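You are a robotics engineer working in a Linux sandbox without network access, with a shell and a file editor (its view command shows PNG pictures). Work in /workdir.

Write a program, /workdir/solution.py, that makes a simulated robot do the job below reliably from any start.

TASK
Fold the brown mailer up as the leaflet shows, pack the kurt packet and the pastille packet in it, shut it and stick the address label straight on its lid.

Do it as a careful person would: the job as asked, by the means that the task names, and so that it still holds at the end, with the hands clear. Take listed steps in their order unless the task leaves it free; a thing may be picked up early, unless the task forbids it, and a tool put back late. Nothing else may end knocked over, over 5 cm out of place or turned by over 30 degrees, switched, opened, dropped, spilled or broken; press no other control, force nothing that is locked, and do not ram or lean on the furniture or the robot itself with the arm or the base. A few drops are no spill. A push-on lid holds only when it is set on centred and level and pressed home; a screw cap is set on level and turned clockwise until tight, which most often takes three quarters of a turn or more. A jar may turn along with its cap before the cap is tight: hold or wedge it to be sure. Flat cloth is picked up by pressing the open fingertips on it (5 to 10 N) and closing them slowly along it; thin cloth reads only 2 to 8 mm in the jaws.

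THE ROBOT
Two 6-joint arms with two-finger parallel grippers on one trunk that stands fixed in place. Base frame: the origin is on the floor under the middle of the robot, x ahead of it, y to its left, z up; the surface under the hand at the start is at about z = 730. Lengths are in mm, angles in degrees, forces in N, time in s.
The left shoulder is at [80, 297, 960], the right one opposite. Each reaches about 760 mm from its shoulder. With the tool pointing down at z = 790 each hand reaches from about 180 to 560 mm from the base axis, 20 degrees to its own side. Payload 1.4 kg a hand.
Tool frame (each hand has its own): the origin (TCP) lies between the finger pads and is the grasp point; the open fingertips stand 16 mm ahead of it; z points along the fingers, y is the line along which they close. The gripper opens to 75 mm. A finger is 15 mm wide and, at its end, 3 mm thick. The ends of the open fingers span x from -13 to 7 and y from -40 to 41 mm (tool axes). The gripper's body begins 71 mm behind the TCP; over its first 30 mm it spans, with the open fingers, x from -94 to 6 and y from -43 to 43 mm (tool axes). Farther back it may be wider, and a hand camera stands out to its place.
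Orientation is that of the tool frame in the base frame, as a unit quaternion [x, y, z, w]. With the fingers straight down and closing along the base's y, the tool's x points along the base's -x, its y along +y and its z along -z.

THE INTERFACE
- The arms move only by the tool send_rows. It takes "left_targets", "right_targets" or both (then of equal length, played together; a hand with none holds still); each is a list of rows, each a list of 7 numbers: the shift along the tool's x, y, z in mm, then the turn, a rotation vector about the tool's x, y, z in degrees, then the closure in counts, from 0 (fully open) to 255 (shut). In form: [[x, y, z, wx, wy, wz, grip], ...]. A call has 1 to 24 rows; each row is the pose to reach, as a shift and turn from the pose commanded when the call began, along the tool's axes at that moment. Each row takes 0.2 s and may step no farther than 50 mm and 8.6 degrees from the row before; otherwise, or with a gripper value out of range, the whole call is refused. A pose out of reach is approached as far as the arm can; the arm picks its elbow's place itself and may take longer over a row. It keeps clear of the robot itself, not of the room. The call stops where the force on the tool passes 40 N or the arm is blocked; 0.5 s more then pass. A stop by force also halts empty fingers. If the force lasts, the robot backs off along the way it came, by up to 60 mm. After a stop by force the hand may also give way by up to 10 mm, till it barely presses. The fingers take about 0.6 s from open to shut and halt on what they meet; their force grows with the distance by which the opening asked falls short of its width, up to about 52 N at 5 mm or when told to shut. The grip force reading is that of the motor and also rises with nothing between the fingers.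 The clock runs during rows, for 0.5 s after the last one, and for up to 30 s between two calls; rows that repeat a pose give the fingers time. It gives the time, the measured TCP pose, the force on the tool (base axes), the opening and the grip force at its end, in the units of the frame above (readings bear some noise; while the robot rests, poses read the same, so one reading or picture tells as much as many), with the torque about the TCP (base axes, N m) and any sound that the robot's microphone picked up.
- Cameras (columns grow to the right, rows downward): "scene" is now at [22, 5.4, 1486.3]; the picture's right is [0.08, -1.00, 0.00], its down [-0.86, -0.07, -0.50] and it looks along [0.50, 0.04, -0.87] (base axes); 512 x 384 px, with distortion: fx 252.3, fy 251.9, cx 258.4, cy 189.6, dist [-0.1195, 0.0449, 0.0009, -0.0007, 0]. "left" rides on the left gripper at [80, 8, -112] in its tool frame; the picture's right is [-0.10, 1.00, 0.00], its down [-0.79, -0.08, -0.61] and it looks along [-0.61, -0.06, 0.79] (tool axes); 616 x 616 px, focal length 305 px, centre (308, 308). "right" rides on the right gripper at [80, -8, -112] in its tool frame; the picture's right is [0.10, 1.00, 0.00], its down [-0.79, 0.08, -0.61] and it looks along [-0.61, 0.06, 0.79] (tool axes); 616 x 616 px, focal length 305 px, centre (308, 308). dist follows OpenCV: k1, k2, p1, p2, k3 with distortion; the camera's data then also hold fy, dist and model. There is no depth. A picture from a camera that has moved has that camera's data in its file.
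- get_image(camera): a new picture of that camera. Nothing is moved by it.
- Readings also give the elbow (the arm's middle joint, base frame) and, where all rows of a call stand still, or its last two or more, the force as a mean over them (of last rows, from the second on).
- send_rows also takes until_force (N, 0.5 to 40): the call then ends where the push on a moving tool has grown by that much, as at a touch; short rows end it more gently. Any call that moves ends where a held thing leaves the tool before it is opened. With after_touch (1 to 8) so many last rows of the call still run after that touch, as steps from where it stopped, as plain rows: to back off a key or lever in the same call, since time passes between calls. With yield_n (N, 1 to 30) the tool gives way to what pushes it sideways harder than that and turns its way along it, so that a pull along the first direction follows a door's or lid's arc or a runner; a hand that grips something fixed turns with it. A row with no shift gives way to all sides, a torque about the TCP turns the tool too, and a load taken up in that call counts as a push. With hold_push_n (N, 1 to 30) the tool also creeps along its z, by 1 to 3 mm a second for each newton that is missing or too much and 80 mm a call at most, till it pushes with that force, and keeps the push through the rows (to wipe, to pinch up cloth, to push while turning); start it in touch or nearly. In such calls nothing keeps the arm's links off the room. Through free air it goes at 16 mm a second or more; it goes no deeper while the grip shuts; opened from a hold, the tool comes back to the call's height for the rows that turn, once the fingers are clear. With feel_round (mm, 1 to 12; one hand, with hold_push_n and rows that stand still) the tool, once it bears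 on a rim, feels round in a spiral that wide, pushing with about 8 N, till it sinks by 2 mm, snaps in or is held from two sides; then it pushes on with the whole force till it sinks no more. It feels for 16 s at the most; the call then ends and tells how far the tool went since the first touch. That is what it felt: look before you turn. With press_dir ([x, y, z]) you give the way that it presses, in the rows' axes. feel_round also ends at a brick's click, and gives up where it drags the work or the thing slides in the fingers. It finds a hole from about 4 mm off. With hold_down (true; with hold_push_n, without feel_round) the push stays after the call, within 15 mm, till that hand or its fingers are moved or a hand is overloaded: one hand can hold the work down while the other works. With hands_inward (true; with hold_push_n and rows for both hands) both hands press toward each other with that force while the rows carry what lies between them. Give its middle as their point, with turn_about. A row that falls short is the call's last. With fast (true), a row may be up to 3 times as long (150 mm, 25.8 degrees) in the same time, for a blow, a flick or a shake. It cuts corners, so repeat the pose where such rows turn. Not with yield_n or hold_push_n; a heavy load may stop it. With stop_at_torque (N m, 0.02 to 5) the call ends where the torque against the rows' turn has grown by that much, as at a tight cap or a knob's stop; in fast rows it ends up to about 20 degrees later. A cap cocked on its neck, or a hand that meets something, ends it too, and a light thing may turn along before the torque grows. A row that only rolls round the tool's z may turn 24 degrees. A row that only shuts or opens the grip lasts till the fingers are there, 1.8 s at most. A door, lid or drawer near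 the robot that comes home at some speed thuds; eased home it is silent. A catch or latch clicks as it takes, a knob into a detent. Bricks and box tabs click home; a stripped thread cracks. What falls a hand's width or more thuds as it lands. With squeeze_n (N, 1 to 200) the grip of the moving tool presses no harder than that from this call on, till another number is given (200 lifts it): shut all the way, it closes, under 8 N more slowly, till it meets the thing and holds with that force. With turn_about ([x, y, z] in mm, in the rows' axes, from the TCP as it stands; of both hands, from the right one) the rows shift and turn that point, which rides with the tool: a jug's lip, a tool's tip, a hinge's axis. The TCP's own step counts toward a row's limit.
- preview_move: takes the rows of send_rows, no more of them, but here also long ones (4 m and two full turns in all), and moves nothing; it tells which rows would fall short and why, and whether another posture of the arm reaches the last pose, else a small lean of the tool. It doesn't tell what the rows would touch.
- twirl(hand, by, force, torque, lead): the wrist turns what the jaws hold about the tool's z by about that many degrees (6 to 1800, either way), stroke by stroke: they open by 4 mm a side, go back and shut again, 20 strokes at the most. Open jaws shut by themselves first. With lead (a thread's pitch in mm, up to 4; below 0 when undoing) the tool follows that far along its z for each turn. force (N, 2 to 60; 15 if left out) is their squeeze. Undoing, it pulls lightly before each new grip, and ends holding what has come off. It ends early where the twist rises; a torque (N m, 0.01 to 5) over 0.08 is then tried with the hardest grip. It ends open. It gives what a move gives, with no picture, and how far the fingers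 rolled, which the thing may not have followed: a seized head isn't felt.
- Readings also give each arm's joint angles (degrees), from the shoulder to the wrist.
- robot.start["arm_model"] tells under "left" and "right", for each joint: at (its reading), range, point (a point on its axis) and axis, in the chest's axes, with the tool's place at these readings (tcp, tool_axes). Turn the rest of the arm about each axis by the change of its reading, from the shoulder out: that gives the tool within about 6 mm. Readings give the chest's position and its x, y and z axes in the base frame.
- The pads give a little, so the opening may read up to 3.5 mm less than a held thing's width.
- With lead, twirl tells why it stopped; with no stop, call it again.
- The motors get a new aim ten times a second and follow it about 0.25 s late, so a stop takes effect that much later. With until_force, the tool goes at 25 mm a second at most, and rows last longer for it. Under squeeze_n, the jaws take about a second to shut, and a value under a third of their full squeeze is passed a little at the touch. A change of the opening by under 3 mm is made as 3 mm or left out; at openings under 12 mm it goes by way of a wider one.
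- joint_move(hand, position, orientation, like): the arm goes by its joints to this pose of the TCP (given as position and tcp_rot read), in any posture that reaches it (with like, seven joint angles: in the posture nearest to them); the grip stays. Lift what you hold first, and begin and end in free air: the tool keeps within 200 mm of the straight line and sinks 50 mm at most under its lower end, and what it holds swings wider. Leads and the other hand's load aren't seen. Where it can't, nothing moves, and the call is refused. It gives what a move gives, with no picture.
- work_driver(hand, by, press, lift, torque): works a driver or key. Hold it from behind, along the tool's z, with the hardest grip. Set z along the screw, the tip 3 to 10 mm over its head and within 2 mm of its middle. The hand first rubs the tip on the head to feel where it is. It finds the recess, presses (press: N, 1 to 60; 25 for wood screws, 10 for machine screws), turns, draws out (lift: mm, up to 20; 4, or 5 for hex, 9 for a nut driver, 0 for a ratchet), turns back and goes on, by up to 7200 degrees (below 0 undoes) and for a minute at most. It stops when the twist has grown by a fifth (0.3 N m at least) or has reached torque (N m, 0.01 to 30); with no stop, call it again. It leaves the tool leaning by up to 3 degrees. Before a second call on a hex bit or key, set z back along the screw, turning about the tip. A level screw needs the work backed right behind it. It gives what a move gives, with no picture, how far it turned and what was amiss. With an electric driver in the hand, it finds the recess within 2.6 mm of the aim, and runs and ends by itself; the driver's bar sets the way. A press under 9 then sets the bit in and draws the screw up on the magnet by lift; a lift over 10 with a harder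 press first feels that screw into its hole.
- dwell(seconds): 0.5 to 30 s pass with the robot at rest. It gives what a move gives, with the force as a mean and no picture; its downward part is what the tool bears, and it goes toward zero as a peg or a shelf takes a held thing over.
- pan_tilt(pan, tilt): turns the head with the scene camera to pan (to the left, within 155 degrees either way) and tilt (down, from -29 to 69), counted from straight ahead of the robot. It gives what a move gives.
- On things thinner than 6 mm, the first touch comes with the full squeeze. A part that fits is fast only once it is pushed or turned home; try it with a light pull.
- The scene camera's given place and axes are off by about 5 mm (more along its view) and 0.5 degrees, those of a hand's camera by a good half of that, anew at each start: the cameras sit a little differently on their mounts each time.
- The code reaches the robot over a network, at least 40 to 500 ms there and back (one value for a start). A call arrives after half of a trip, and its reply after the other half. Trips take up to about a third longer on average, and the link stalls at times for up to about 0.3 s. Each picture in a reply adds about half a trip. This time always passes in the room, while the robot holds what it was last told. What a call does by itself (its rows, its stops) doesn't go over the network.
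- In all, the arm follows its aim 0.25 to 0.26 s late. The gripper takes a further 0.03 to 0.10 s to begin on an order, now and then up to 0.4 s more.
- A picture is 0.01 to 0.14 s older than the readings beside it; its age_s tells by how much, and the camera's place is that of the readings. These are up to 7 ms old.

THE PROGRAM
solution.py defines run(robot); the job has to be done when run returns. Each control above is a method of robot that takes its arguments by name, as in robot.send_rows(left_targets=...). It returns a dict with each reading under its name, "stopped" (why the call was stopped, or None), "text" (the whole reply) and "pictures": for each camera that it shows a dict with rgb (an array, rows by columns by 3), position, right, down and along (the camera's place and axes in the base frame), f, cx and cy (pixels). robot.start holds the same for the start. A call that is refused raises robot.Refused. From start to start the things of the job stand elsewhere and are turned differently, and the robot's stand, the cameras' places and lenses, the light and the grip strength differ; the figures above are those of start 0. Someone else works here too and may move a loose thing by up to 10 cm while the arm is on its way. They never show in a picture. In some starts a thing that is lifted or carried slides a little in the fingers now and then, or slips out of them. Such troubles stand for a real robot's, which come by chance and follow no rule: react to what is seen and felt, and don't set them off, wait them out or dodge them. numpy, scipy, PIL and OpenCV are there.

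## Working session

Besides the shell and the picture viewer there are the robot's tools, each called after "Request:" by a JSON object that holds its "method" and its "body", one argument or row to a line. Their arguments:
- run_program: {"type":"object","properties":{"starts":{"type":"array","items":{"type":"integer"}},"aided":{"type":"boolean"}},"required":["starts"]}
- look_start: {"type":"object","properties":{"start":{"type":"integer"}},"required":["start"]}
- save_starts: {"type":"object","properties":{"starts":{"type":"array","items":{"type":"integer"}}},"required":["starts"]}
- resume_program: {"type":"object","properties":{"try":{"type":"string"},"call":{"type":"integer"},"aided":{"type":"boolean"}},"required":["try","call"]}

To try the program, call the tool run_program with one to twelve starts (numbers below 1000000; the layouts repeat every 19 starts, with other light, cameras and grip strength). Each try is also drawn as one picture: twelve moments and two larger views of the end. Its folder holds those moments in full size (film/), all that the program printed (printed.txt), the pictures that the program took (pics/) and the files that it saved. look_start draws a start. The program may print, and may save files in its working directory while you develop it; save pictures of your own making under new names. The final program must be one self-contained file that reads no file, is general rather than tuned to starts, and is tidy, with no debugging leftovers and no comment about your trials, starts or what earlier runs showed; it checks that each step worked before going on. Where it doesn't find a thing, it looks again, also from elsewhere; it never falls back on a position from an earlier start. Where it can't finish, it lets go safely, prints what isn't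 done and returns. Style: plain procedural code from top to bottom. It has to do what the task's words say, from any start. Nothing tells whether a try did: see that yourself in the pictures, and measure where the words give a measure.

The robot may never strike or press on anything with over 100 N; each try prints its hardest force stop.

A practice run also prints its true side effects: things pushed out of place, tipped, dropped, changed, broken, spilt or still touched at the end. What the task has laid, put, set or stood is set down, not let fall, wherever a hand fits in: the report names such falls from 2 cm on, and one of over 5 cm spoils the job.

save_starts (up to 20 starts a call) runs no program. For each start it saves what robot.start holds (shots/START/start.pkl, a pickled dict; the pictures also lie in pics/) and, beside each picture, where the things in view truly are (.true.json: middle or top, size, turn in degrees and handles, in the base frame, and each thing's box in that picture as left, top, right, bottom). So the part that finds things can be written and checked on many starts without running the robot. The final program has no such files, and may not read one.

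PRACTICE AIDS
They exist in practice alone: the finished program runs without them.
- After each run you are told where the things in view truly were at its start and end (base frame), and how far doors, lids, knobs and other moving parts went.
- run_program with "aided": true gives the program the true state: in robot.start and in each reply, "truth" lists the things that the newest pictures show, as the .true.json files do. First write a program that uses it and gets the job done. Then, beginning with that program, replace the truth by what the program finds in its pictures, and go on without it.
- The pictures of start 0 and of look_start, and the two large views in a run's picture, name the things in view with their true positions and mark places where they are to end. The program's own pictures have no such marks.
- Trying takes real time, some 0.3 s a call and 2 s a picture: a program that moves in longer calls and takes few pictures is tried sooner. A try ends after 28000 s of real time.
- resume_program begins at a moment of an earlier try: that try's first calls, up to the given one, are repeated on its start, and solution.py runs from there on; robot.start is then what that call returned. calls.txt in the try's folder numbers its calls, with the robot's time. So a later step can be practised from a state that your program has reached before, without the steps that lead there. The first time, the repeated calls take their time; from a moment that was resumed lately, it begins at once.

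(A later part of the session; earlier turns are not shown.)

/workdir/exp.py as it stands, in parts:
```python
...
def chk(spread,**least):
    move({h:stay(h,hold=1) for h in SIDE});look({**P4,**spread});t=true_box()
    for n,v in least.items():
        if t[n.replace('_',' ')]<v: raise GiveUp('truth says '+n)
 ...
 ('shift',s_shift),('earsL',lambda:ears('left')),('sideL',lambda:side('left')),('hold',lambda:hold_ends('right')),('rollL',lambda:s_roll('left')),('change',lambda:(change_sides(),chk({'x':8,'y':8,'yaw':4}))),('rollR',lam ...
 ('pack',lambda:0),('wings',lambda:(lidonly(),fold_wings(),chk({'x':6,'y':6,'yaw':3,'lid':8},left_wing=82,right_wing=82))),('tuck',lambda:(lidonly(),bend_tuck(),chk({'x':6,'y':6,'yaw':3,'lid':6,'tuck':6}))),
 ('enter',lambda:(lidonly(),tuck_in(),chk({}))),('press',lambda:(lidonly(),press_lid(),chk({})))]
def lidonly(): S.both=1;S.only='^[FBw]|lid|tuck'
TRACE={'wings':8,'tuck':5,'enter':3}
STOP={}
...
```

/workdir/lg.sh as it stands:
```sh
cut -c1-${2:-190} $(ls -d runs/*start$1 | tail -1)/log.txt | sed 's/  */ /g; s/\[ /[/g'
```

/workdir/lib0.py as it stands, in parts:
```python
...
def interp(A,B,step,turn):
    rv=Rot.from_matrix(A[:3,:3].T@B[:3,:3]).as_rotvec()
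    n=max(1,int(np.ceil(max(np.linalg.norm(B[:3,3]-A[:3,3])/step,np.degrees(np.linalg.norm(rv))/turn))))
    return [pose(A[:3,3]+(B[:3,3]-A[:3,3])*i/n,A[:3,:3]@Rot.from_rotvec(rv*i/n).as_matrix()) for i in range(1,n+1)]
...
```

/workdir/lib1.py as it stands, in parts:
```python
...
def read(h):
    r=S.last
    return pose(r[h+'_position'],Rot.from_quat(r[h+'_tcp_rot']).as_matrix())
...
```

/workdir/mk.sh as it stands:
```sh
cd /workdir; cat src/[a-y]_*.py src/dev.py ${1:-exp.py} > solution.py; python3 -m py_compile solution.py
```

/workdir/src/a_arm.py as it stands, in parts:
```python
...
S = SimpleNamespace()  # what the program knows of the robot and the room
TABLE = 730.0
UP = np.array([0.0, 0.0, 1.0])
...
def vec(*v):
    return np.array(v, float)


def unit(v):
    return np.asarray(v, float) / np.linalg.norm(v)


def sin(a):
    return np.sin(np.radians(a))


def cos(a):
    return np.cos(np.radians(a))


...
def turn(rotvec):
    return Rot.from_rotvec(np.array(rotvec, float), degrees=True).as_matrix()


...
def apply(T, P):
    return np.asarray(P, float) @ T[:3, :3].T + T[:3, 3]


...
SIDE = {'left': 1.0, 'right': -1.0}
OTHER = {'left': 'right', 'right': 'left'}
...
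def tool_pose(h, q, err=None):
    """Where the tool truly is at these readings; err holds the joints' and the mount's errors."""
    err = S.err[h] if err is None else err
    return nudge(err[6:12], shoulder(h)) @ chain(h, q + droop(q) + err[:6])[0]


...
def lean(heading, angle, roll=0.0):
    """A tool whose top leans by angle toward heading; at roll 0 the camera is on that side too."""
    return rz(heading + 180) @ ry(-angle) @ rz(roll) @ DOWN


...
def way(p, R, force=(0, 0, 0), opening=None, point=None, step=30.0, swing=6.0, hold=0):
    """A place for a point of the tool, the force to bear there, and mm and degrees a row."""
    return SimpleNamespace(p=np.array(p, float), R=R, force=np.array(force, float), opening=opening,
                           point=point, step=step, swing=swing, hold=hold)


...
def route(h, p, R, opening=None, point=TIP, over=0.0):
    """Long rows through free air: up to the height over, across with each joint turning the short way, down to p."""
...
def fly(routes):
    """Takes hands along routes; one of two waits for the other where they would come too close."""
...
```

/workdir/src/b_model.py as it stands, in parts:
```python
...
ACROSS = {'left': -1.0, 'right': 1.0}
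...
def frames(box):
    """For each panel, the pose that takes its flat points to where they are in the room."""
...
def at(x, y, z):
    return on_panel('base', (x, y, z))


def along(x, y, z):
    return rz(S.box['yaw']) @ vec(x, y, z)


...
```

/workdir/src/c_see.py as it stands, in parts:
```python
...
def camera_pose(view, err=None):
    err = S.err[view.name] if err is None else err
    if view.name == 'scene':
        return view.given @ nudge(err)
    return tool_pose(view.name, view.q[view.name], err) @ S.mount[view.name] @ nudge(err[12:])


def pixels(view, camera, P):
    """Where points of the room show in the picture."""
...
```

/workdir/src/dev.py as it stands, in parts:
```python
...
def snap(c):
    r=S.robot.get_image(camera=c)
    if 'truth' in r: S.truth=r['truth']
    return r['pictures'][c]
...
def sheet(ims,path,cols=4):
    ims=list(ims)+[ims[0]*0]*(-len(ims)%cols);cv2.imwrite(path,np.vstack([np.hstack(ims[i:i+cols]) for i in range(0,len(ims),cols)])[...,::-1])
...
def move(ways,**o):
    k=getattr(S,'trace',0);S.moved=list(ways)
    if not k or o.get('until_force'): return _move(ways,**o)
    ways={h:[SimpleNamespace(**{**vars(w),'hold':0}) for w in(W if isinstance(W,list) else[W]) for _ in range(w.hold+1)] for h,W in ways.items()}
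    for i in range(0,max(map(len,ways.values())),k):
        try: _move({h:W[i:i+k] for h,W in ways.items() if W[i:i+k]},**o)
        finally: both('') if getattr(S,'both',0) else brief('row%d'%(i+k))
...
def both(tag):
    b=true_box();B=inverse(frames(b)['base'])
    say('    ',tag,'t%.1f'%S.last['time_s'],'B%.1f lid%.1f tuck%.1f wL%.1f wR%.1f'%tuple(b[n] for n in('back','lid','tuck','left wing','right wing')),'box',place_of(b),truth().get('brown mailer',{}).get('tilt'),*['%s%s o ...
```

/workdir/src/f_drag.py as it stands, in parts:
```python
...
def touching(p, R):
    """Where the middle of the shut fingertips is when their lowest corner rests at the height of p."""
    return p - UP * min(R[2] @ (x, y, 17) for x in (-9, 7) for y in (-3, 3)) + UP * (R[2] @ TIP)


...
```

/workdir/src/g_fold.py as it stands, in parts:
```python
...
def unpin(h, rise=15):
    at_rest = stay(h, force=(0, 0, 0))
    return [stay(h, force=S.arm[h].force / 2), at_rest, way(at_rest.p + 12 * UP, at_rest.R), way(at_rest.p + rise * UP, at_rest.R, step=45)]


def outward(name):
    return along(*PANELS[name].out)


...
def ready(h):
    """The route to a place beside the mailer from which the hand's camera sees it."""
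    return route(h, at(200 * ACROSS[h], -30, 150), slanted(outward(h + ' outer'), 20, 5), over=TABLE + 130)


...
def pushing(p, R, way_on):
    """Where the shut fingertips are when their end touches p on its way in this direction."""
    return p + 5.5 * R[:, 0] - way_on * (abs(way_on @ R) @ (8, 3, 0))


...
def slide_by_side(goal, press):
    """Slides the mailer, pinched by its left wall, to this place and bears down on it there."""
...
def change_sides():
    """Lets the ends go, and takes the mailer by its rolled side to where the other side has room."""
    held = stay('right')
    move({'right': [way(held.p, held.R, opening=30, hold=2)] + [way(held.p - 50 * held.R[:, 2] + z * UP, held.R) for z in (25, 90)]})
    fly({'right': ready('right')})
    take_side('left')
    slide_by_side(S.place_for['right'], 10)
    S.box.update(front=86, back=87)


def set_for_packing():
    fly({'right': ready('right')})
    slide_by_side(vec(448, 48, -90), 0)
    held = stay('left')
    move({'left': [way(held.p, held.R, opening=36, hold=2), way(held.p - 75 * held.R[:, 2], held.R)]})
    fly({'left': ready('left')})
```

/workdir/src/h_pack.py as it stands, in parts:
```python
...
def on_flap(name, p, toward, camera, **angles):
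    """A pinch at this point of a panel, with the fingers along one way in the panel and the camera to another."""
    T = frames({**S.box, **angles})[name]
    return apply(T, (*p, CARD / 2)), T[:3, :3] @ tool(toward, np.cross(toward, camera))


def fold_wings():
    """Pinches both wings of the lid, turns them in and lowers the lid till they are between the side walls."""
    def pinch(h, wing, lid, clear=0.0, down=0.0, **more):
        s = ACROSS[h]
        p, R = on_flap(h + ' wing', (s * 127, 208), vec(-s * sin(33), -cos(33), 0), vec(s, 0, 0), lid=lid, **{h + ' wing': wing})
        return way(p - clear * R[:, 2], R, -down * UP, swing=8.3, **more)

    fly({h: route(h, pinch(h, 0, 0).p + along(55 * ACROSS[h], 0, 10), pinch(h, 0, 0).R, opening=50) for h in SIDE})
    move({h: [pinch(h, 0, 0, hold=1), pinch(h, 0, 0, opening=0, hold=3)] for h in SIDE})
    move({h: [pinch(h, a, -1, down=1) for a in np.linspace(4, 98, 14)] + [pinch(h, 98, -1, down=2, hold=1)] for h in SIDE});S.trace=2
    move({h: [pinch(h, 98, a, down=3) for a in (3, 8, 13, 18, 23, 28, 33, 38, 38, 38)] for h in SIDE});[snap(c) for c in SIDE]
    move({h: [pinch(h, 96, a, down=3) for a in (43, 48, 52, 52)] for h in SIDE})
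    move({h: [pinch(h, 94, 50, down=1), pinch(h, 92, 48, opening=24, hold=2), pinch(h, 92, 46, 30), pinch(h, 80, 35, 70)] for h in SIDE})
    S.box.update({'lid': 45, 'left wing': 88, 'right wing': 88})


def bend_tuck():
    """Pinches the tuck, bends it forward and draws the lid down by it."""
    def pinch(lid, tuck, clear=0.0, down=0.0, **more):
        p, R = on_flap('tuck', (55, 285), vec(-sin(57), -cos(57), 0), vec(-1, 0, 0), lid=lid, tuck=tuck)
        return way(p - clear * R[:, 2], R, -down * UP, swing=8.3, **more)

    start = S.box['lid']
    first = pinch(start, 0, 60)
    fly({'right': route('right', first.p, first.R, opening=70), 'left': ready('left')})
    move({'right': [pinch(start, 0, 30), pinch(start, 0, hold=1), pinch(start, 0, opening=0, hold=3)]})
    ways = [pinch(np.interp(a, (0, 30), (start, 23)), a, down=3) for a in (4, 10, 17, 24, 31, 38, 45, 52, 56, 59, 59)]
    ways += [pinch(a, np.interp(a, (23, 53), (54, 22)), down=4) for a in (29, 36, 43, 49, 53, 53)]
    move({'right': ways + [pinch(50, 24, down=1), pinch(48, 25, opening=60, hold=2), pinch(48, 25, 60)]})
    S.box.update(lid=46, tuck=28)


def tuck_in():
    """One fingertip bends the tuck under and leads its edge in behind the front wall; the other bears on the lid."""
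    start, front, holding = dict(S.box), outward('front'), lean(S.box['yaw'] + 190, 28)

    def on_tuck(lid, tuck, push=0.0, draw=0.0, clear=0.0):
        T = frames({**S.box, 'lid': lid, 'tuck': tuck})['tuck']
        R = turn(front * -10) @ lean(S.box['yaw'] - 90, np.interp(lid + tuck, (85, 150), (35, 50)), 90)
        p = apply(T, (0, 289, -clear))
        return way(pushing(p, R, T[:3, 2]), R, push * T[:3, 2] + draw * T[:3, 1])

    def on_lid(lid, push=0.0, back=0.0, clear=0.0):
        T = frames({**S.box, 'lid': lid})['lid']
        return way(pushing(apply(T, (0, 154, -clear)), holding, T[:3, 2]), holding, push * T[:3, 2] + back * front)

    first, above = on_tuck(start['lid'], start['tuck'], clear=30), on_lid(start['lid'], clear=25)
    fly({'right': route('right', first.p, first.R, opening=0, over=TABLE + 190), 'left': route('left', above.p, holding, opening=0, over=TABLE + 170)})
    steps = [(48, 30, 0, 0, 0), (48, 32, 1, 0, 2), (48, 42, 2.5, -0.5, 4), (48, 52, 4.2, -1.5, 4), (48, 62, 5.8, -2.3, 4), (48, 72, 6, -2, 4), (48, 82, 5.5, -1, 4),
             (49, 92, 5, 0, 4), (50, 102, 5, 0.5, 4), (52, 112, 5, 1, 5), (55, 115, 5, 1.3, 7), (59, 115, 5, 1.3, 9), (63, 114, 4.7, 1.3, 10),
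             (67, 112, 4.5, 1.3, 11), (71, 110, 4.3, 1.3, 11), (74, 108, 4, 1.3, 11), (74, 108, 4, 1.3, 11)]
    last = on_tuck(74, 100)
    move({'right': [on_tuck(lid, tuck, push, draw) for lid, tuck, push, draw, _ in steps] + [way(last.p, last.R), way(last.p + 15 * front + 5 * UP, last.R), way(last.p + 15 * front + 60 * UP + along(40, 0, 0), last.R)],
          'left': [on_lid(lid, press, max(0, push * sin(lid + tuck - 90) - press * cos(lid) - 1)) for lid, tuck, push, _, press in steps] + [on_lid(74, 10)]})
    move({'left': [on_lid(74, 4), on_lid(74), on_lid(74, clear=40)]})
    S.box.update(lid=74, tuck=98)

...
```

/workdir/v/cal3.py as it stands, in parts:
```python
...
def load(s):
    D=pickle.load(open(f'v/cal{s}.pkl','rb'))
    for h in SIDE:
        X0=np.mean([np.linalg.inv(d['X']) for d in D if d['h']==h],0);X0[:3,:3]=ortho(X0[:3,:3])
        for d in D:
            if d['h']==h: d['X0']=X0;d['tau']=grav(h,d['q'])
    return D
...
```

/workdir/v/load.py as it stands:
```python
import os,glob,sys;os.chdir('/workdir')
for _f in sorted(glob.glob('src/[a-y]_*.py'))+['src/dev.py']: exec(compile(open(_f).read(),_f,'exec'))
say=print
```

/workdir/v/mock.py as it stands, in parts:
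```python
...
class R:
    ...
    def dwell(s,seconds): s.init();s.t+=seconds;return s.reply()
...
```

```bash
cd /workdir; python3 - <<'E'
s=open('src/h_pack.py').read()
s=s[:s.index("def fold_wings")]+'''def bend_tuck():
    """Pinches the tuck, bends it forward and draws the lid down by it, so that both stay bent."""
    def pinch(lid, tuck, clear=0.0, down=0.0, **more):
        p, R = on_flap('tuck', (55, 285), vec(-sin(57), -cos(57), 0), vec(-1, 0, 0), lid=lid, tuck=tuck)
        return way(p - clear * R[:, 2], R, -down * UP, swing=8.3, **more)

    start = S.box['lid']
    first = pinch(start, 0, 60)
    fly({'right': route('right', first.p, first.R, opening=70)})
    move({'right': [pinch(start, 0, 30), pinch(start, 0, hold=1), pinch(start, 0, opening=0, hold=3)]})
    ways = [pinch(np.interp(a, (0, 30), (start, 14)), a, down=3) for a in (4, 10, 17, 24, 31, 38, 45, 52, 59, 66, 72, 74)]
    ways += [pinch(a, np.interp(a, (14, 46), (70, 28)), down=4) for a in (19, 25, 31, 37, 42, 46, 46)]
    move({'right': ways + [pinch(38, 30, down=2), pinch(29, 32, down=1), pinch(21, 33), pinch(21, 33, opening=60, hold=2), pinch(21, 33, 70)]})
    fly({'right': ready('right')})
    S.box.update(lid=21, tuck=34)


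def fold_wings():
    """Pinches both wings of the lid, turns them in and lowers the lid till they are between the side walls."""
    def pinch(h, wing, lid, clear=0.0, down=0.0, **more):
        s = ACROSS[h]
        p, R = on_flap(h + ' wing', (s * 128, 186), vec(-s * sin(42), -cos(42), 0), vec(s, 0, 0), lid=lid, **{h + ' wing': wing})
        return way(p - clear * R[:, 2], R, -down * UP, swing=8.3, **more)

    start = S.box['lid']
    fly({h: route(h, pinch(h, 0, start).p + along(55 * ACROSS[h], 0, 10), pinch(h, 0, start).R, opening=50) for h in SIDE})
    move({h: [pinch(h, 0, start, hold=1), pinch(h, 0, start, opening=0, hold=3)] for h in SIDE})
    move({h: [pinch(h, a, np.interp(a, (0, 55), (start, 5)), down=2.5) for a in np.linspace(4, 98, 14)] + [pinch(h, 98, 5, down=2.5, hold=1)] for h in SIDE});S.trace=2
    move({h: [pinch(h, 98, a, down=3) for a in (8, 13, 18, 23, 28, 32, 35, 35)] for h in SIDE});[snap(c) for c in SIDE];S.trace=4
    move({h: [pinch(h, 95, 35, down=1), pinch(h, 93, 34, opening=24, hold=2), pinch(h, 93, 34, 30), pinch(h, 85, 25, 65)] for h in SIDE})
    S.box.update({'lid': 33, 'left wing': 88, 'right wing': 88})


def tuck_in():
    """One fingertip bends the tuck under and leads its edge in behind the front wall; the other bears on the lid."""
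    start, front, holding = dict(S.box), outward('front'), lean(S.box['yaw'] + 190, 28)

    def on_tuck(lid, tuck, push=0.0, draw=0.0, clear=0.0):
        T = frames({**S.box, 'lid': lid, 'tuck': tuck})['tuck']
        R = turn(front * -12) @ lean(S.box['yaw'] - 90, np.interp(lid + tuck, (65, 100, 150), (15, 30, 50)), 90)
        return way(pushing(apply(T, (8, 288, -clear)), R, T[:3, 2]), R, push * T[:3, 2] + draw * T[:3, 1])

    def on_lid(lid, push=0.0, back=0.0, clear=0.0):
        T = frames({**S.box, 'lid': lid})['lid']
        return way(pushing(apply(T, (-8, 165, -clear)), holding, T[:3, 2]), holding, push * T[:3, 2] + back * front)

    first, above = on_tuck(start['lid'], start['tuck'], clear=30), on_lid(50, clear=45)
    fly({'right': route('right', first.p, first.R, opening=0, over=TABLE + 225), 'left': route('left', above.p + along(-90, 0, 20), holding, opening=0, over=TABLE + 170)})
    move({'right': [on_tuck(start['lid'], start['tuck'], clear=10), on_tuck(start['lid'], start['tuck'], 0.5)]
          + [on_tuck(lid, tuck, push, draw) for lid, tuck, push, draw in ((34, 44, 1.6, -0.3), (36, 54, 2.8, 0), (40, 62, 3.4, 0.6), (45, 66, 3.3, 1), (50, 68, 3.2, 1.2))]})
    move({'left': [above, on_lid(50, clear=15), on_lid(50, clear=5), on_lid(50, 2), on_lid(50, 5)]})
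    steps = [(50, 76, 4.5, 0.5, 5), (50, 85, 5, 0, 5), (50, 94, 5, 0, 5), (51, 103, 5, 0.5, 5), (52, 112, 5, 1, 6), (54, 119, 5, 1.3, 7), (58, 120, 5, 1.3, 8),
             (63, 119, 4.7, 1.3, 9), (67, 116, 4.3, 1.3, 10), (71, 113, 4, 1.3, 10), (74, 110, 3.5, 1.3, 10), (74, 110, 3.5, 1.3, 10)]
    move({'right': [on_tuck(lid, tuck, push, draw) for lid, tuck, push, draw, _ in steps],
          'left': [on_lid(lid, press, max(0, push * sin(lid + tuck - 90) - press * cos(lid) - 1)) for lid, tuck, push, _, press in steps]})
    last, R = on_tuck(74, 100), turn(front * -12) @ lean(S.box['yaw'] - 90, 25, 90)
    p = touching(at(8, -42, 66), R)
    move({'right': [way(last.p, last.R), way(last.p + 15 * front + 8 * UP, last.R), way(last.p + 15 * front + 60 * UP, last.R), way(p + 55 * UP, R, swing=8.3), way(p + 38 * UP, R)],
          'left': on_lid(74, 10)})
    move({'right': [way(p + z * UP, R, -press * UP) for z, press in ((28, 3), (20, 5), (12, 6), (5, 6), (0, 7), (0, 10), (0, 12))] + unpin('right', 0)[:0],
          'left': [on_lid(78, 6), on_lid(80, 2), on_lid(78), on_lid(74, clear=30), way(on_lid(74, clear=50).p + along(-60, 0, 0), holding, step=40)]})
    move({'right': unpin('right', 70)})
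    S.box.update(lid=90, tuck=90)
'''
s=s.replace(" + unpin('right', 0)[:0]","")
open('src/h_pack.py','w').write(s)
s=open('exp.py').read()
i=s.index(" ('pack',");j=s.index("def lidonly")
s=s[:i]+''' ('pack',lambda:0),('tuck',lambda:(lidonly(),bend_tuck(),chk({'x':6,'y':6,'yaw':3}))),('wings',lambda:(lidonly(),fold_wings(),chk({'x':6,'y':6,'yaw':3},left_wing=82,right_wing=82))),
 ('enter',lambda:(lidonly(),tuck_in(),fly({h:ready(h) for h in SIDE}),chk({'x':8,'y':8,'yaw':4}),both('end'),S.robot.dwell(seconds=5),snap('scene'),both('later')))]
'''+s[j:]
s=s.replace("TRACE={'wings':8,'tuck':5,'enter':3}","TRACE={'wings':8,'tuck':6,'enter':3}")
open('exp.py','w').write(s)
s=open('src/g_fold.py').read()
s=s.replace("slide_by_side(vec(448, 48, -90), 0)","slide_by_side(vec(452, 40, -90), 0)").replace("S.box.update(front=86, back=87)","S.box.update(front=87, back=89)")
open('src/g_fold.py','w').write(s)
E
sh mk.sh; N=60 python3 v/mock.py 56 271.4 | uniq
```

```text
  GRAZE move t275 left -5 row 9 ball 6 left inner
GRAZE ---- done rollL 305.3
GRAZE ---- done change 318.5
  GRAZE move t321 right -3 row 9 ball 7 right inner
  GRAZE fly t352 right 5 row 3 ball 9 tuck
GRAZE ---- done rollR 361.1
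GRAZE ---- done pack 361.1
GRAZE ---- done tuck 380.4
  GRAZE move t388 left -6 row 5 ball 7 tuck
  GRAZE move t388 right -6 row 5 ball 6 tuck
  GRAZE move t390 left -1 row 0 ball 7 tuck
  GRAZE move t390 right -2 row 0 ball 6 tuck
  GRAZE move t391 left -6 row 0 ball 9 tuck
  GRAZE move t391 right -6 row 0 ball 8 tuck
GRAZE ---- done wings 398.8
  GRAZE fly t399 left 2 row 3 ball 3 tuck
  GRAZE move t408 left 0 row 0 ball 7 tuck
  GRAZE move t409 left 0 row 0 ball 7 tuck
  GRAZE move t410 left -2 row 2 ball 7 tuck
  GRAZE move t412 left -11 row 2 ball 7 tuck
  GRAZE move t413 left -16 row 2 ball 7 tuck
  GRAZE move t414 left -16 row 0 ball 7 tuck
  GRAZE move t416 right -4 row 4 ball 7 tuck
  GRAZE move t417 right -12 row 2 ball 9 tuck
  GRAZE move t417 left -19 row 2 ball 7 tuck
  GRAZE move t419 right -12 row 0 ball 9 tuck
  GRAZE move t419 left -11 row 0 ball 7 tuck
  GRAZE move t420 right -7 row 0 ball 9 tuck
  GRAZE move t421 right -12 row 2 ball 9 tuck
  GRAZE move t422 right -12 row 0 ball 7 tuck
GRAZE ---- done enter 427.0
mock ok: 161 s, 94 calls, 18 pictures
```

```bash
cd /workdir; python3 - <<'E'
s=open('src/h_pack.py').read()
s=s.replace("""    move({h: [pinch(h, 95, 35, down=1), pinch(h, 93, 34, opening=24, hold=2), pinch(h, 93, 34, 30), pinch(h, 85, 25, 65)] for h in SIDE})
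""","""    last = {h: pinch(h, 90, 28, 55) for h in SIDE}
    move({h: [pinch(h, 95, 35, down=1), pinch(h, 93, 34, opening=24, hold=2), pinch(h, 93, 34, 30), last[h],
              way(last[h].p + along(55 * ACROSS[h], 0, 15), last[h].R)] for h in SIDE})
""")
open('src/h_pack.py','w').write(s)
E
sh mk.sh; N=60 python3 v/mock.py 56 271.4 | uniq | grep -v "move t4"
```

```text
  GRAZE move t275 left -5 row 9 ball 6 left inner
GRAZE ---- done rollL 305.3
GRAZE ---- done change 318.5
  GRAZE move t321 right -3 row 9 ball 7 right inner
  GRAZE fly t352 right 5 row 3 ball 9 tuck
GRAZE ---- done rollR 361.1
GRAZE ---- done pack 361.1
GRAZE ---- done tuck 380.4
  GRAZE move t388 left -6 row 5 ball 7 tuck
  GRAZE move t388 right -6 row 5 ball 6 tuck
  GRAZE move t390 left -1 row 0 ball 7 tuck
  GRAZE move t390 right -2 row 0 ball 6 tuck
  GRAZE move t391 left -6 row 0 ball 9 tuck
  GRAZE move t391 right -6 row 0 ball 8 tuck
GRAZE ---- done wings 399.0
GRAZE ---- done enter 427.2
mock ok: 161 s, 94 calls, 18 pictures
```

Request:
{"method": "resume_program", "body": {
  "try": "054_start56",
  "call": 159,
  "aided": true
}}

```text
start 56: the program ran to its end; ended at 371 s after 64 calls; force stops 0; side effects: none; picture: runs/059_start56/film.png
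truly, at the start (base frame, mm): brown mailer middle [443.0, 67.0, 731.0], turned -123.0 degrees; kurt packet middle [291.0, 396.0, 740.0], turned -94.0 degrees; brown mailer inside top [446.0, 65.0, 733.0], turned -123.0 degrees; pastille packet middle [337.0, 253.0, 739.0], turned 94.0 degrees; address label middle [480.0, -373.0, 805.0], turned -71.0 degrees; brown mailer right front ear middle [296.0, 15.0, 731.0], turned to -0.0 degrees (shut 90.0, open 0.0); brown mailer right inner wall middle [333.0, -99.0, 731.0], turned to 0.0 degrees (shut 90.0, open 0.0); brown mailer right wall top middle [352.0, -71.0, 731.0], turned to 0.0 degrees (shut 90.0, open 0.0); brown mailer right outer wall middle [371.0, -42.0, 731.0], turned to 0.0 degrees (shut 90.0, open 0.0); brown mailer front wall middle [363.0, 119.0, 731.0], turned to 0.0 degrees (shut 90.0, open 0.0); brown mailer right back ear middle [453.0, -88.0, 731.0], turned to 0.0 degrees (shut 90.0, open 0.0); brown mailer left front ear middle [432.0, 222.0, 731.0], turned to -0.0 degrees (shut 90.0, open 0.0); brown mailer back wall middle [522.0, 14.0, 731.0], turned to -0.0 degrees (shut 90.0, open 0.0); brown mailer left outer wall middle [514.0, 175.0, 731.0], turned to 0.0 degrees (shut 90.0, open 0.0); brown mailer left wall top middle [533.0, 204.0, 731.0], turned to 0.0 degrees (shut 90.0, open 0.0); brown mailer right lid wing middle [541.0, -130.0, 731.0], turned to 0.0 degrees (shut 90.0, open 0.0)
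truly, at the end (base frame, mm): brown mailer middle [401.0, 66.0, 731.0], turned -93.0 degrees; kurt packet middle [291.0, 396.0, 740.0], turned -94.0 degrees; brown mailer inside top [405.0, 66.0, 733.0], turned -93.0 degrees; pastille packet middle [440.0, 411.0, 739.0], turned 93.0 degrees; address label middle [480.0, -373.0, 805.0], turned -71.0 degrees; brown mailer left lid wing middle [438.0, 168.0, 852.0], turned to 45.6 degrees (shut 90.0, open 0.0); brown mailer right lid wing middle [429.0, -40.0, 853.0], turned to 40.9 degrees (shut 90.0, open 0.0); brown mailer left wall top middle [405.0, 161.0, 795.0], turned to 83.5 degrees (shut 90.0, open 0.0); brown mailer right wall top middle [396.0, -29.0, 794.0], turned to 94.1 degrees (shut 90.0, open 0.0); brown mailer left outer wall middle [405.0, 164.0, 763.0], turned to 89.6 degrees (shut 90.0, open 0.0); brown mailer left inner wall middle [405.0, 157.0, 764.0], turned to 95.8 degrees (shut 90.0, open 0.0); brown mailer tuck flap middle [415.0, 65.0, 936.0], turned to 28.0 degrees (shut 90.0, open 0.0); brown mailer lid middle [449.0, 64.0, 855.0], turned to 14.1 degrees (shut 90.0, open 0.0); brown mailer right outer wall middle [396.0, -32.0, 763.0], turned to 89.6 degrees (shut 90.0, open 0.0); brown mailer right inner wall middle [396.0, -25.0, 763.0], turned to 85.3 degrees (shut 90.0, open 0.0); brown mailer back wall middle [465.0, 63.0, 763.0], turned to 90.1 degrees (shut 90.0, open 0.0)
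truly, parts that move: brown mailer right front ear turns from 90 (shut) to 0 (open) degrees: -0 at the start, -0 to 90 on the way, 89.6 at the end; brown mailer right inner wall turns from 90 (shut) to 0 (open) degrees: 0 at the start, 0 to 110.1 on the way, 85.3 at the end; brown mailer right wall top turns from 90 (shut) to 0 (open) degrees: 0 at the start, 0 to 99.6 on the way, 94.1 at the end; brown mailer right outer wall turns from 90 (shut) to 0 (open) degrees: 0 at the start, 0 to 90.4 on the way, 89.6 at the end; brown mailer front wall turns from 90 (shut) to 0 (open) degrees: 0 at the start, 0 to 91.6 on the way, 89.4 at the end; brown mailer right back ear turns from 90 (shut) to 0 (open) degrees: 0 at the start, 0 to 92.5 on the way, 89.6 at the end; brown mailer left front ear turns from 90 (shut) to 0 (open) degrees: -0 at the start, -0 to 90 on the way, 89.6 at the end; brown mailer back wall turns from 90 (shut) to 0 (open) degrees: -0 at the start, -0 to 91.1 on the way, 90.1 at the end
```

```bash
cd /workdir; sh lg.sh 56 260 | sed 's/aim//g; s/ row[0-9]*//' | grep -avE "shares|places|stroke|park" | cut -c1-220
```

```text
RESTORED /workdir/ck/56_271.4.pkl 271.4
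 pinched l t282.9 o90.0 t70.0 i110.1 F86.9 B89.6 tab x91.7 z3.6 tip [-97 -17 24] tilt -1 w8.5 g58 boxtilt 0
 cocked 13 l t283.9 o90.4 t68.5 i111.6 F86.4 B89.4 tab x91.8 z3.7 tip [-97 -15 18] tilt 4 w12.2 g5 boxtilt 0
 cocked 13 l t285.8 o90.4 t68.5 i111.5 F86.2 B89.3 tab x91.7 z3.7 tip [-99 -16 22] tilt 11 w16.2 g8 boxtilt 0
 cocked 13 l t286.6 o90.4 t68.6 i111.4 F86.2 B89.3 tab x91.7 z3.7 tip [-98 -16 22] tilt 11 w16.0 g7 boxtilt 0
 cocked 13 l t287.5 o90.4 t78.3 i102.0 F86.1 B89.3 tab x91.7 z2.6 tip [-99 -16 21] tilt 11 w16.4 g9 boxtilt 0
 TEXT 288.3 ['heard: click, click']
 cocked 13 l t288.3 o90.4 t79.5 i100.8 F86.2 B89.3 tab x91.6 z2.4 tip [-99 -16 20] tilt 11 w16.6 g10 boxtilt 0
 let go l t290.1 o89.6 t79.8 i99.4 F88.0 B89.4 tab x90.4 z2.5 tip [-91 -43 98] tilt 5 w28.4 g0 boxtilt 0
CHECKPOINT rollL 290.1
 {beR89, oR33, feR86, tL80, feL90, iL99, oL90, B89, beL90}
 LOOK 14 t302 share 0.70 x 438±0.2(438) y 47±0.4(45) yaw -91±0.1(-90)
CHECKPOINT change 302.2
 {feL90, tL80, iL101, oL90, beL90, F88, B89}
 pinched r t313.8 o90.0 t70.0 i110.1 F86.5 B89.0 tab x91.7 z3.6 tip [95 -16 22] tilt 0 w8.5 g58 boxtilt 0
 cocked 13 r t315.6 o89.9 t69.3 i109.5 F86.9 B89.0 tab x90.3 z3.7 tip [96 -16 18] tilt 6 w14.0 g0 boxtilt 0
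 cocked 13 r t317.1 o90.4 t73.5 i106.6 F86.9 B89.0 tab x91.6 z3.1 tip [99 -15 20] tilt 12 w17.5 g4 boxtilt 0
 cocked 13 r t317.9 o90.4 t75.2 i105.0 F87.0 B89.0 tab x91.6 z2.9 tip [98 -15 18] tilt 12 w17.8 g5 boxtilt 0
 TEXT 318.7 ['heard: click, click']
 cocked 13 r t318.7 o90.4 t79.9 i100.4 F87.0 B89.0 tab x91.6 z2.4 tip [97 -15 18] tilt 12 w18.0 g6 boxtilt 0
 cocked 13 r t319.5 o90.4 t79.9 i100.4 F87.0 B89.0 tab x91.6 z2.4 tip [98 -15 16] tilt 12 w18.4 g8 boxtilt 0
 let go r t321.6 o89.6 t80.4 i98.8 F88.9 B89.0 tab x90.4 z2.4 tip [93 -38 98] tilt 5 w28.3 g0 boxtilt 0
 LOOK 15 t330 share 0.96 x 465±0.1(463) y 40±0.2(39) yaw -89±0.1(-89)
CHECKPOINT rollR 330.2
 {tR80, tL79, oR90, iR99, oL90, iL100, beR90, beL90}
CHECKPOINT pack 330.2
 {tR80, tL79, oR90, iR99, oL90, iL100, beR90, beL90}
 t336.1 B89.0 lid0.6 tuck-0.7 wL0.4 wR0.4 box [462. 39. -88.] 0 r[52 68 224] off[-3 -1 2] rot[0 0 0] f[0 -4 3]
 t336.9 B89.0 lid0.6 tuck-0.7 wL0.4 wR0.4 box [462. 39. -88.] 0 r[52 69 225] off[-3 -1 2] rot[0 0 0] f[0 -3 3]
 t339.5 B89.0 lid14.4 tuck35.5 wL0.4 wR0.4 box [460. 37. -87.] 1 r[52 7 212] off[0 -7 5] rot[-1 1 1] f[2 -1 9]
 t341.3 B89.9 lid11.6 tuck76.5 wL0.4 wR0.4 box [460. 37. -87.] 0 r[51 1 196] off[-1 -6 8] rot[2 0 2] f[3 -2 8]
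 t343.2 B89.0 lid42.8 tuck32.7 wL-5.4 wR-4.6 box [466. 40. -87.] 0 r[51 -61 172] off[-2 -4 10] rot[4 0 1] f[1 0 8]
 t345.6 B89.0 lid19.5 tuck37.0 wL-1.2 wR-1.2 box [473. 41. -89.] 0 r[55 -10 207] off[0 2 6] rot[1 0 0] f[0 0 -4]
 t347.1 B89.0 lid19.5 tuck37.0 wL-1.2 wR-1.2 box [473. 41. -89.] 0 r[115 -38 228] off[1 4 4] rot[1 0 -1] f[-2 6 -3]
 t350.3 B89.0 lid21.0 tuck37.0 wL-1.2 wR-1.2 box [473. 41. -89.] 0 l[-201 -46 152] off[-1 2 2] rot[0 0 0] f[1 -6 0] r[202 -38 151] off[1 0 1] rot[0 0 0] f[2 -10 -1]
 LOOK 16 t350 share 0.91 x 474±0.1(473) y 42±0.2(41) yaw -88±0.1(-89)
CHECKPOINT tuck 350.3
 {wR-1, wL-1, tR84, tL84, oR90, iR95, oL90, iL96, tuck37, lid20}
 t357.0 B91.0 lid19.4 tuck36.9 wL-1.4 wR1.1 box [476. 38. -87.] 1 l[-127 47 121] off[4 1 2] rot[0 0 0] f[0 2 3] r[122 43 122] off[-3 3 2] rot[1 0 0] f[1 -6 1]
 t359.2 B90.9 lid4.8 tuck36.6 wL52.8 wR51.9 box [472. 41. -88.] 1 l[-112 34 124] off[0 4 3] rot[1 0 -1] f[-1 0 -2] r[107 31 123] off[-3 2 3] rot[1 0 3] f[4 -4 0]
 t361.5 B90.8 lid13.1 tuck24.9 wL104.4 wR77.0 box [454. 66. -93.] 16 l[-80 52 126] off[-20 17 6] rot[3 0 2] f[-11 -2 1] r[92 47 128] off[-10 -1 7] rot[-1 4 2] f[14 -8 5]
 t362.7 B89.0 lid18.7 tuck24.8 wL104.7 wR76.9 box [453. 66. -93.] 14 l[-79 43 123] off[-20 15 10] rot[3 0 2] f[-4 11 0] r[95 38 123] off[-8 -4 10] rot[-1 4 2] f[3 0 6]
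 t363.8 B89.0 lid24.2 tuck24.5 wL105.5 wR77.6 box [459. 70. -93.] 9 l[-78 28 115] off[-24 13 11] rot[3 -1 3] f[-8 5 5] r[97 25 114] off[-11 -4 10] rot[-1 3 2] f[8 -6 14]
 t365.2 B89.0 lid29.0 tuck16.4 wL100.5 wR94.6 box [467. 58. -89.] 2 l[-81 12 107] off[-16 6 13] rot[3 0 2] f[-1 1 7] r[89 9 107] off[-8 2 13] rot[2 0 1] f[-1 0 10]
 t366.2 B89.0 lid33.7 tuck16.2 wL99.5 wR95.2 box [467. 57. -88.] 4 l[-81 11 103] off[-15 6 13] rot[3 0 1] f[-2 0 7] r[89 7 104] off[-7 3 13] rot[2 0 1] f[-2 2 10]
 t367.9 B89.0 lid22.9 tuck34.0 wL85.5 wR72.4 box [469. 50. -88.] 0 l[-83 4 91] off[-7 0 -1] rot[0 1 -2] f[3 2 -8] r[97 2 90] off[4 0 -2] rot[0 -1 -1] f[-4 3 -7]
 t369.5 B89.0 lid14.1 tuck28.0 wL45.6 wR40.9 box [401. 66. -93.] 0 l[-120 20 143] off[-2 7 10] rot[2 -1 -2] f[4 4 -5] r[164 39 139] off[-2 3 5] rot[1 1 0] f[-5 3 -5]
 t370.6 B89.0 lid14.1 tuck28.0 wL45.6 wR40.9 box [401. 66. -93.] 0 l[-119 19 142] off[-2 6 9] rot[2 -1 -3] f[4 6 -4] r[163 39 138] off[-3 2 5] rot[1 1 0] f[-5 4 -5]
 LOOK 17 t371 share 0.57 x 449±0.4(401) y 65±0.3(66) yaw -94±0.4(-93)
GAVE UP truth says left_wing
```

```bash
cd /workdir; ls runs/059_start56/pics | grep png | tr '\n' ' '; ls runs/059_start56/film; tail -22 runs/059_start56/calls.txt | cut -c1-150
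```

```text
210_scene.png 211_left.png 212_right.png 228_scene.png 229_left.png 230_right.png 242_scene.png 243_left.png 244_right.png 253_left.png 254_right.png 259_scene.png 260_left.png 261_right.png 00_269s.png
01_284s.png
02_301s.png
03_302s.png
04_319s.png
05_330s.png
06_330s.png
07_349s.png
08_350s.png
09_370s.png
10_371s.png
11_371s.png
202 347.1 s send_rows
203 349.3 s send_rows
204 350.3 s send_rows
205 350.4 s get_image
206 350.6 s get_image
207 350.8 s get_image
208 353.7 s send_rows
209 357.0 s send_rows
210 359.2 s send_rows
211 361.5 s send_rows
212 362.7 s send_rows
213 363.8 s send_rows
214 365.2 s send_rows
215 366.2 s send_rows
216 366.3 s get_image
217 366.4 s get_image
218 367.9 s send_rows
219 369.5 s send_rows
220 370.6 s send_rows
221 370.7 s get_image
222 370.8 s get_image
223 371.0 s get_image
```

```bash
cd /workdir; python3 - <<'E'
import cv2,numpy as np
d='runs/059_start56/pics/'
ims=[cv2.imread(d+f) for f in('253_left.png','254_right.png')]
ims=[np.clip(255*(i/255.)**.7,0,255).astype(np.uint8) for i in ims]
cv2.imwrite('v/t.jpg',np.hstack(ims))
E
```

```text
(no output)
```

View /workdir/v/t.jpg

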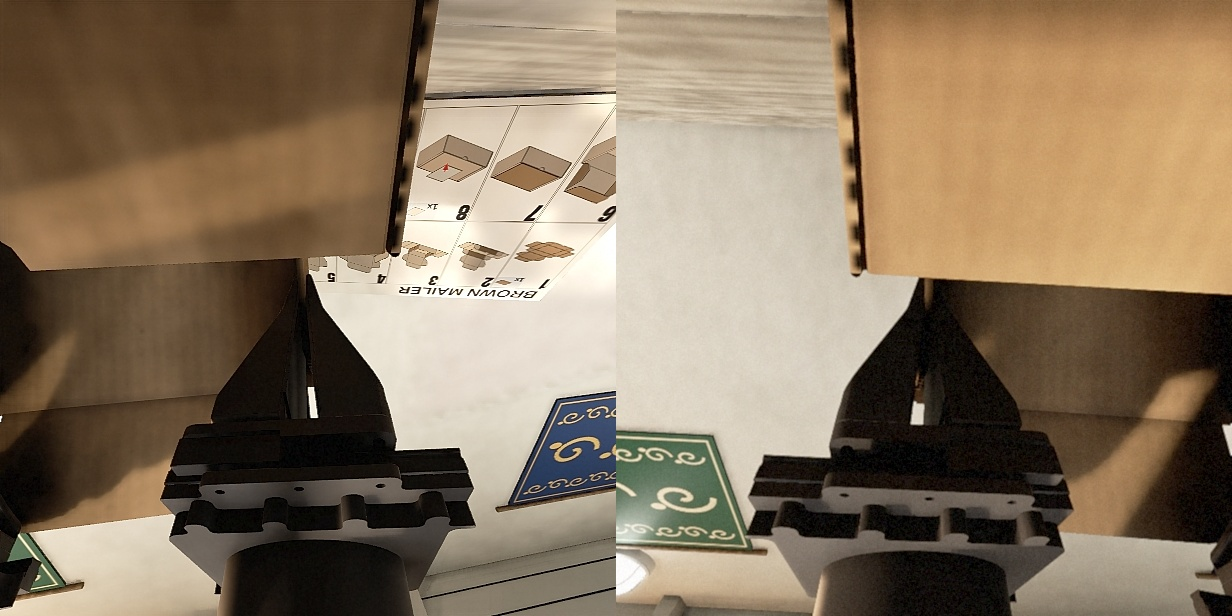

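```bash
cd /workdir; cat > v/hand_shape.py <<'E'
exec(open('v/load.py').read())
import pickle,glob
best=[]
for f in glob.glob('runs/05[4-9]_start*/look*.pkl'):
    views,S.err,S.mount,box,t,spread=pickle.load(open(f,'rb'))
    for v in views:
        if v.name=='scene': continue
        o=OTHER[v.name];T=tool_pose(o,v.q[o]);cam=camera_pose(v);c=apply(T,(-30,0,-50));uv=pixels(v,cam,c);d=(c-cam[:3,3]);z=d@cam[:3,2]
        if z>60 and (abs(uv-308)<230).all(): best.append((abs(unit(d)@T[:3,1])/np.linalg.norm(d)**.5,f,v.name,np.linalg.norm(d),abs(unit(d)@T[:3,1])))
best.sort(reverse=True);ims=[]
for _,f,n,d,c in best[:4]:
    print(f,n,d,c)
    views,S.err,S.mount,box,t,spread=pickle.load(open(f,'rb'));v=[v for v in views if v.name==n][0];o=OTHER[n];T=tool_pose(o,v.q[o]);cam=camera_pose(v)
    X,Z=np.meshgrid(np.arange(-140,120,.5),np.arange(-220,40,.5));uv=pixels(v,cam,apply(T,np.stack([X,0*X,Z],-1))).astype(np.float32)
    im=cv2.remap(v.rgb,uv[...,0],uv[...,1],cv2.INTER_CUBIC);im=np.clip(255*(im/255.)**.55,0,255).astype(np.uint8)
    P=np.array([(7,16),(-9,16),(-77,-71),(-94,-71),(-94,-101),(6,-101)]);cv2.polylines(im,[((P+(140,220))*2).astype(np.int32)],True,(255,0,0),1);ims.append(im)
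sheet(ims,'v/t.jpg',2)
E
python3 v/hand_shape.py
```

```text
runs/057_start56/look15.pkl right 301.34918053130065 0.9116903300262558
runs/054_start41/look07.pkl right 270.9051356208717 0.8079527875740384
runs/054_start29/look05.pkl right 272.8706395316996 0.8028886217246024
runs/054_start56/look05.pkl right 270.4704502678411 0.7933295749169742
```

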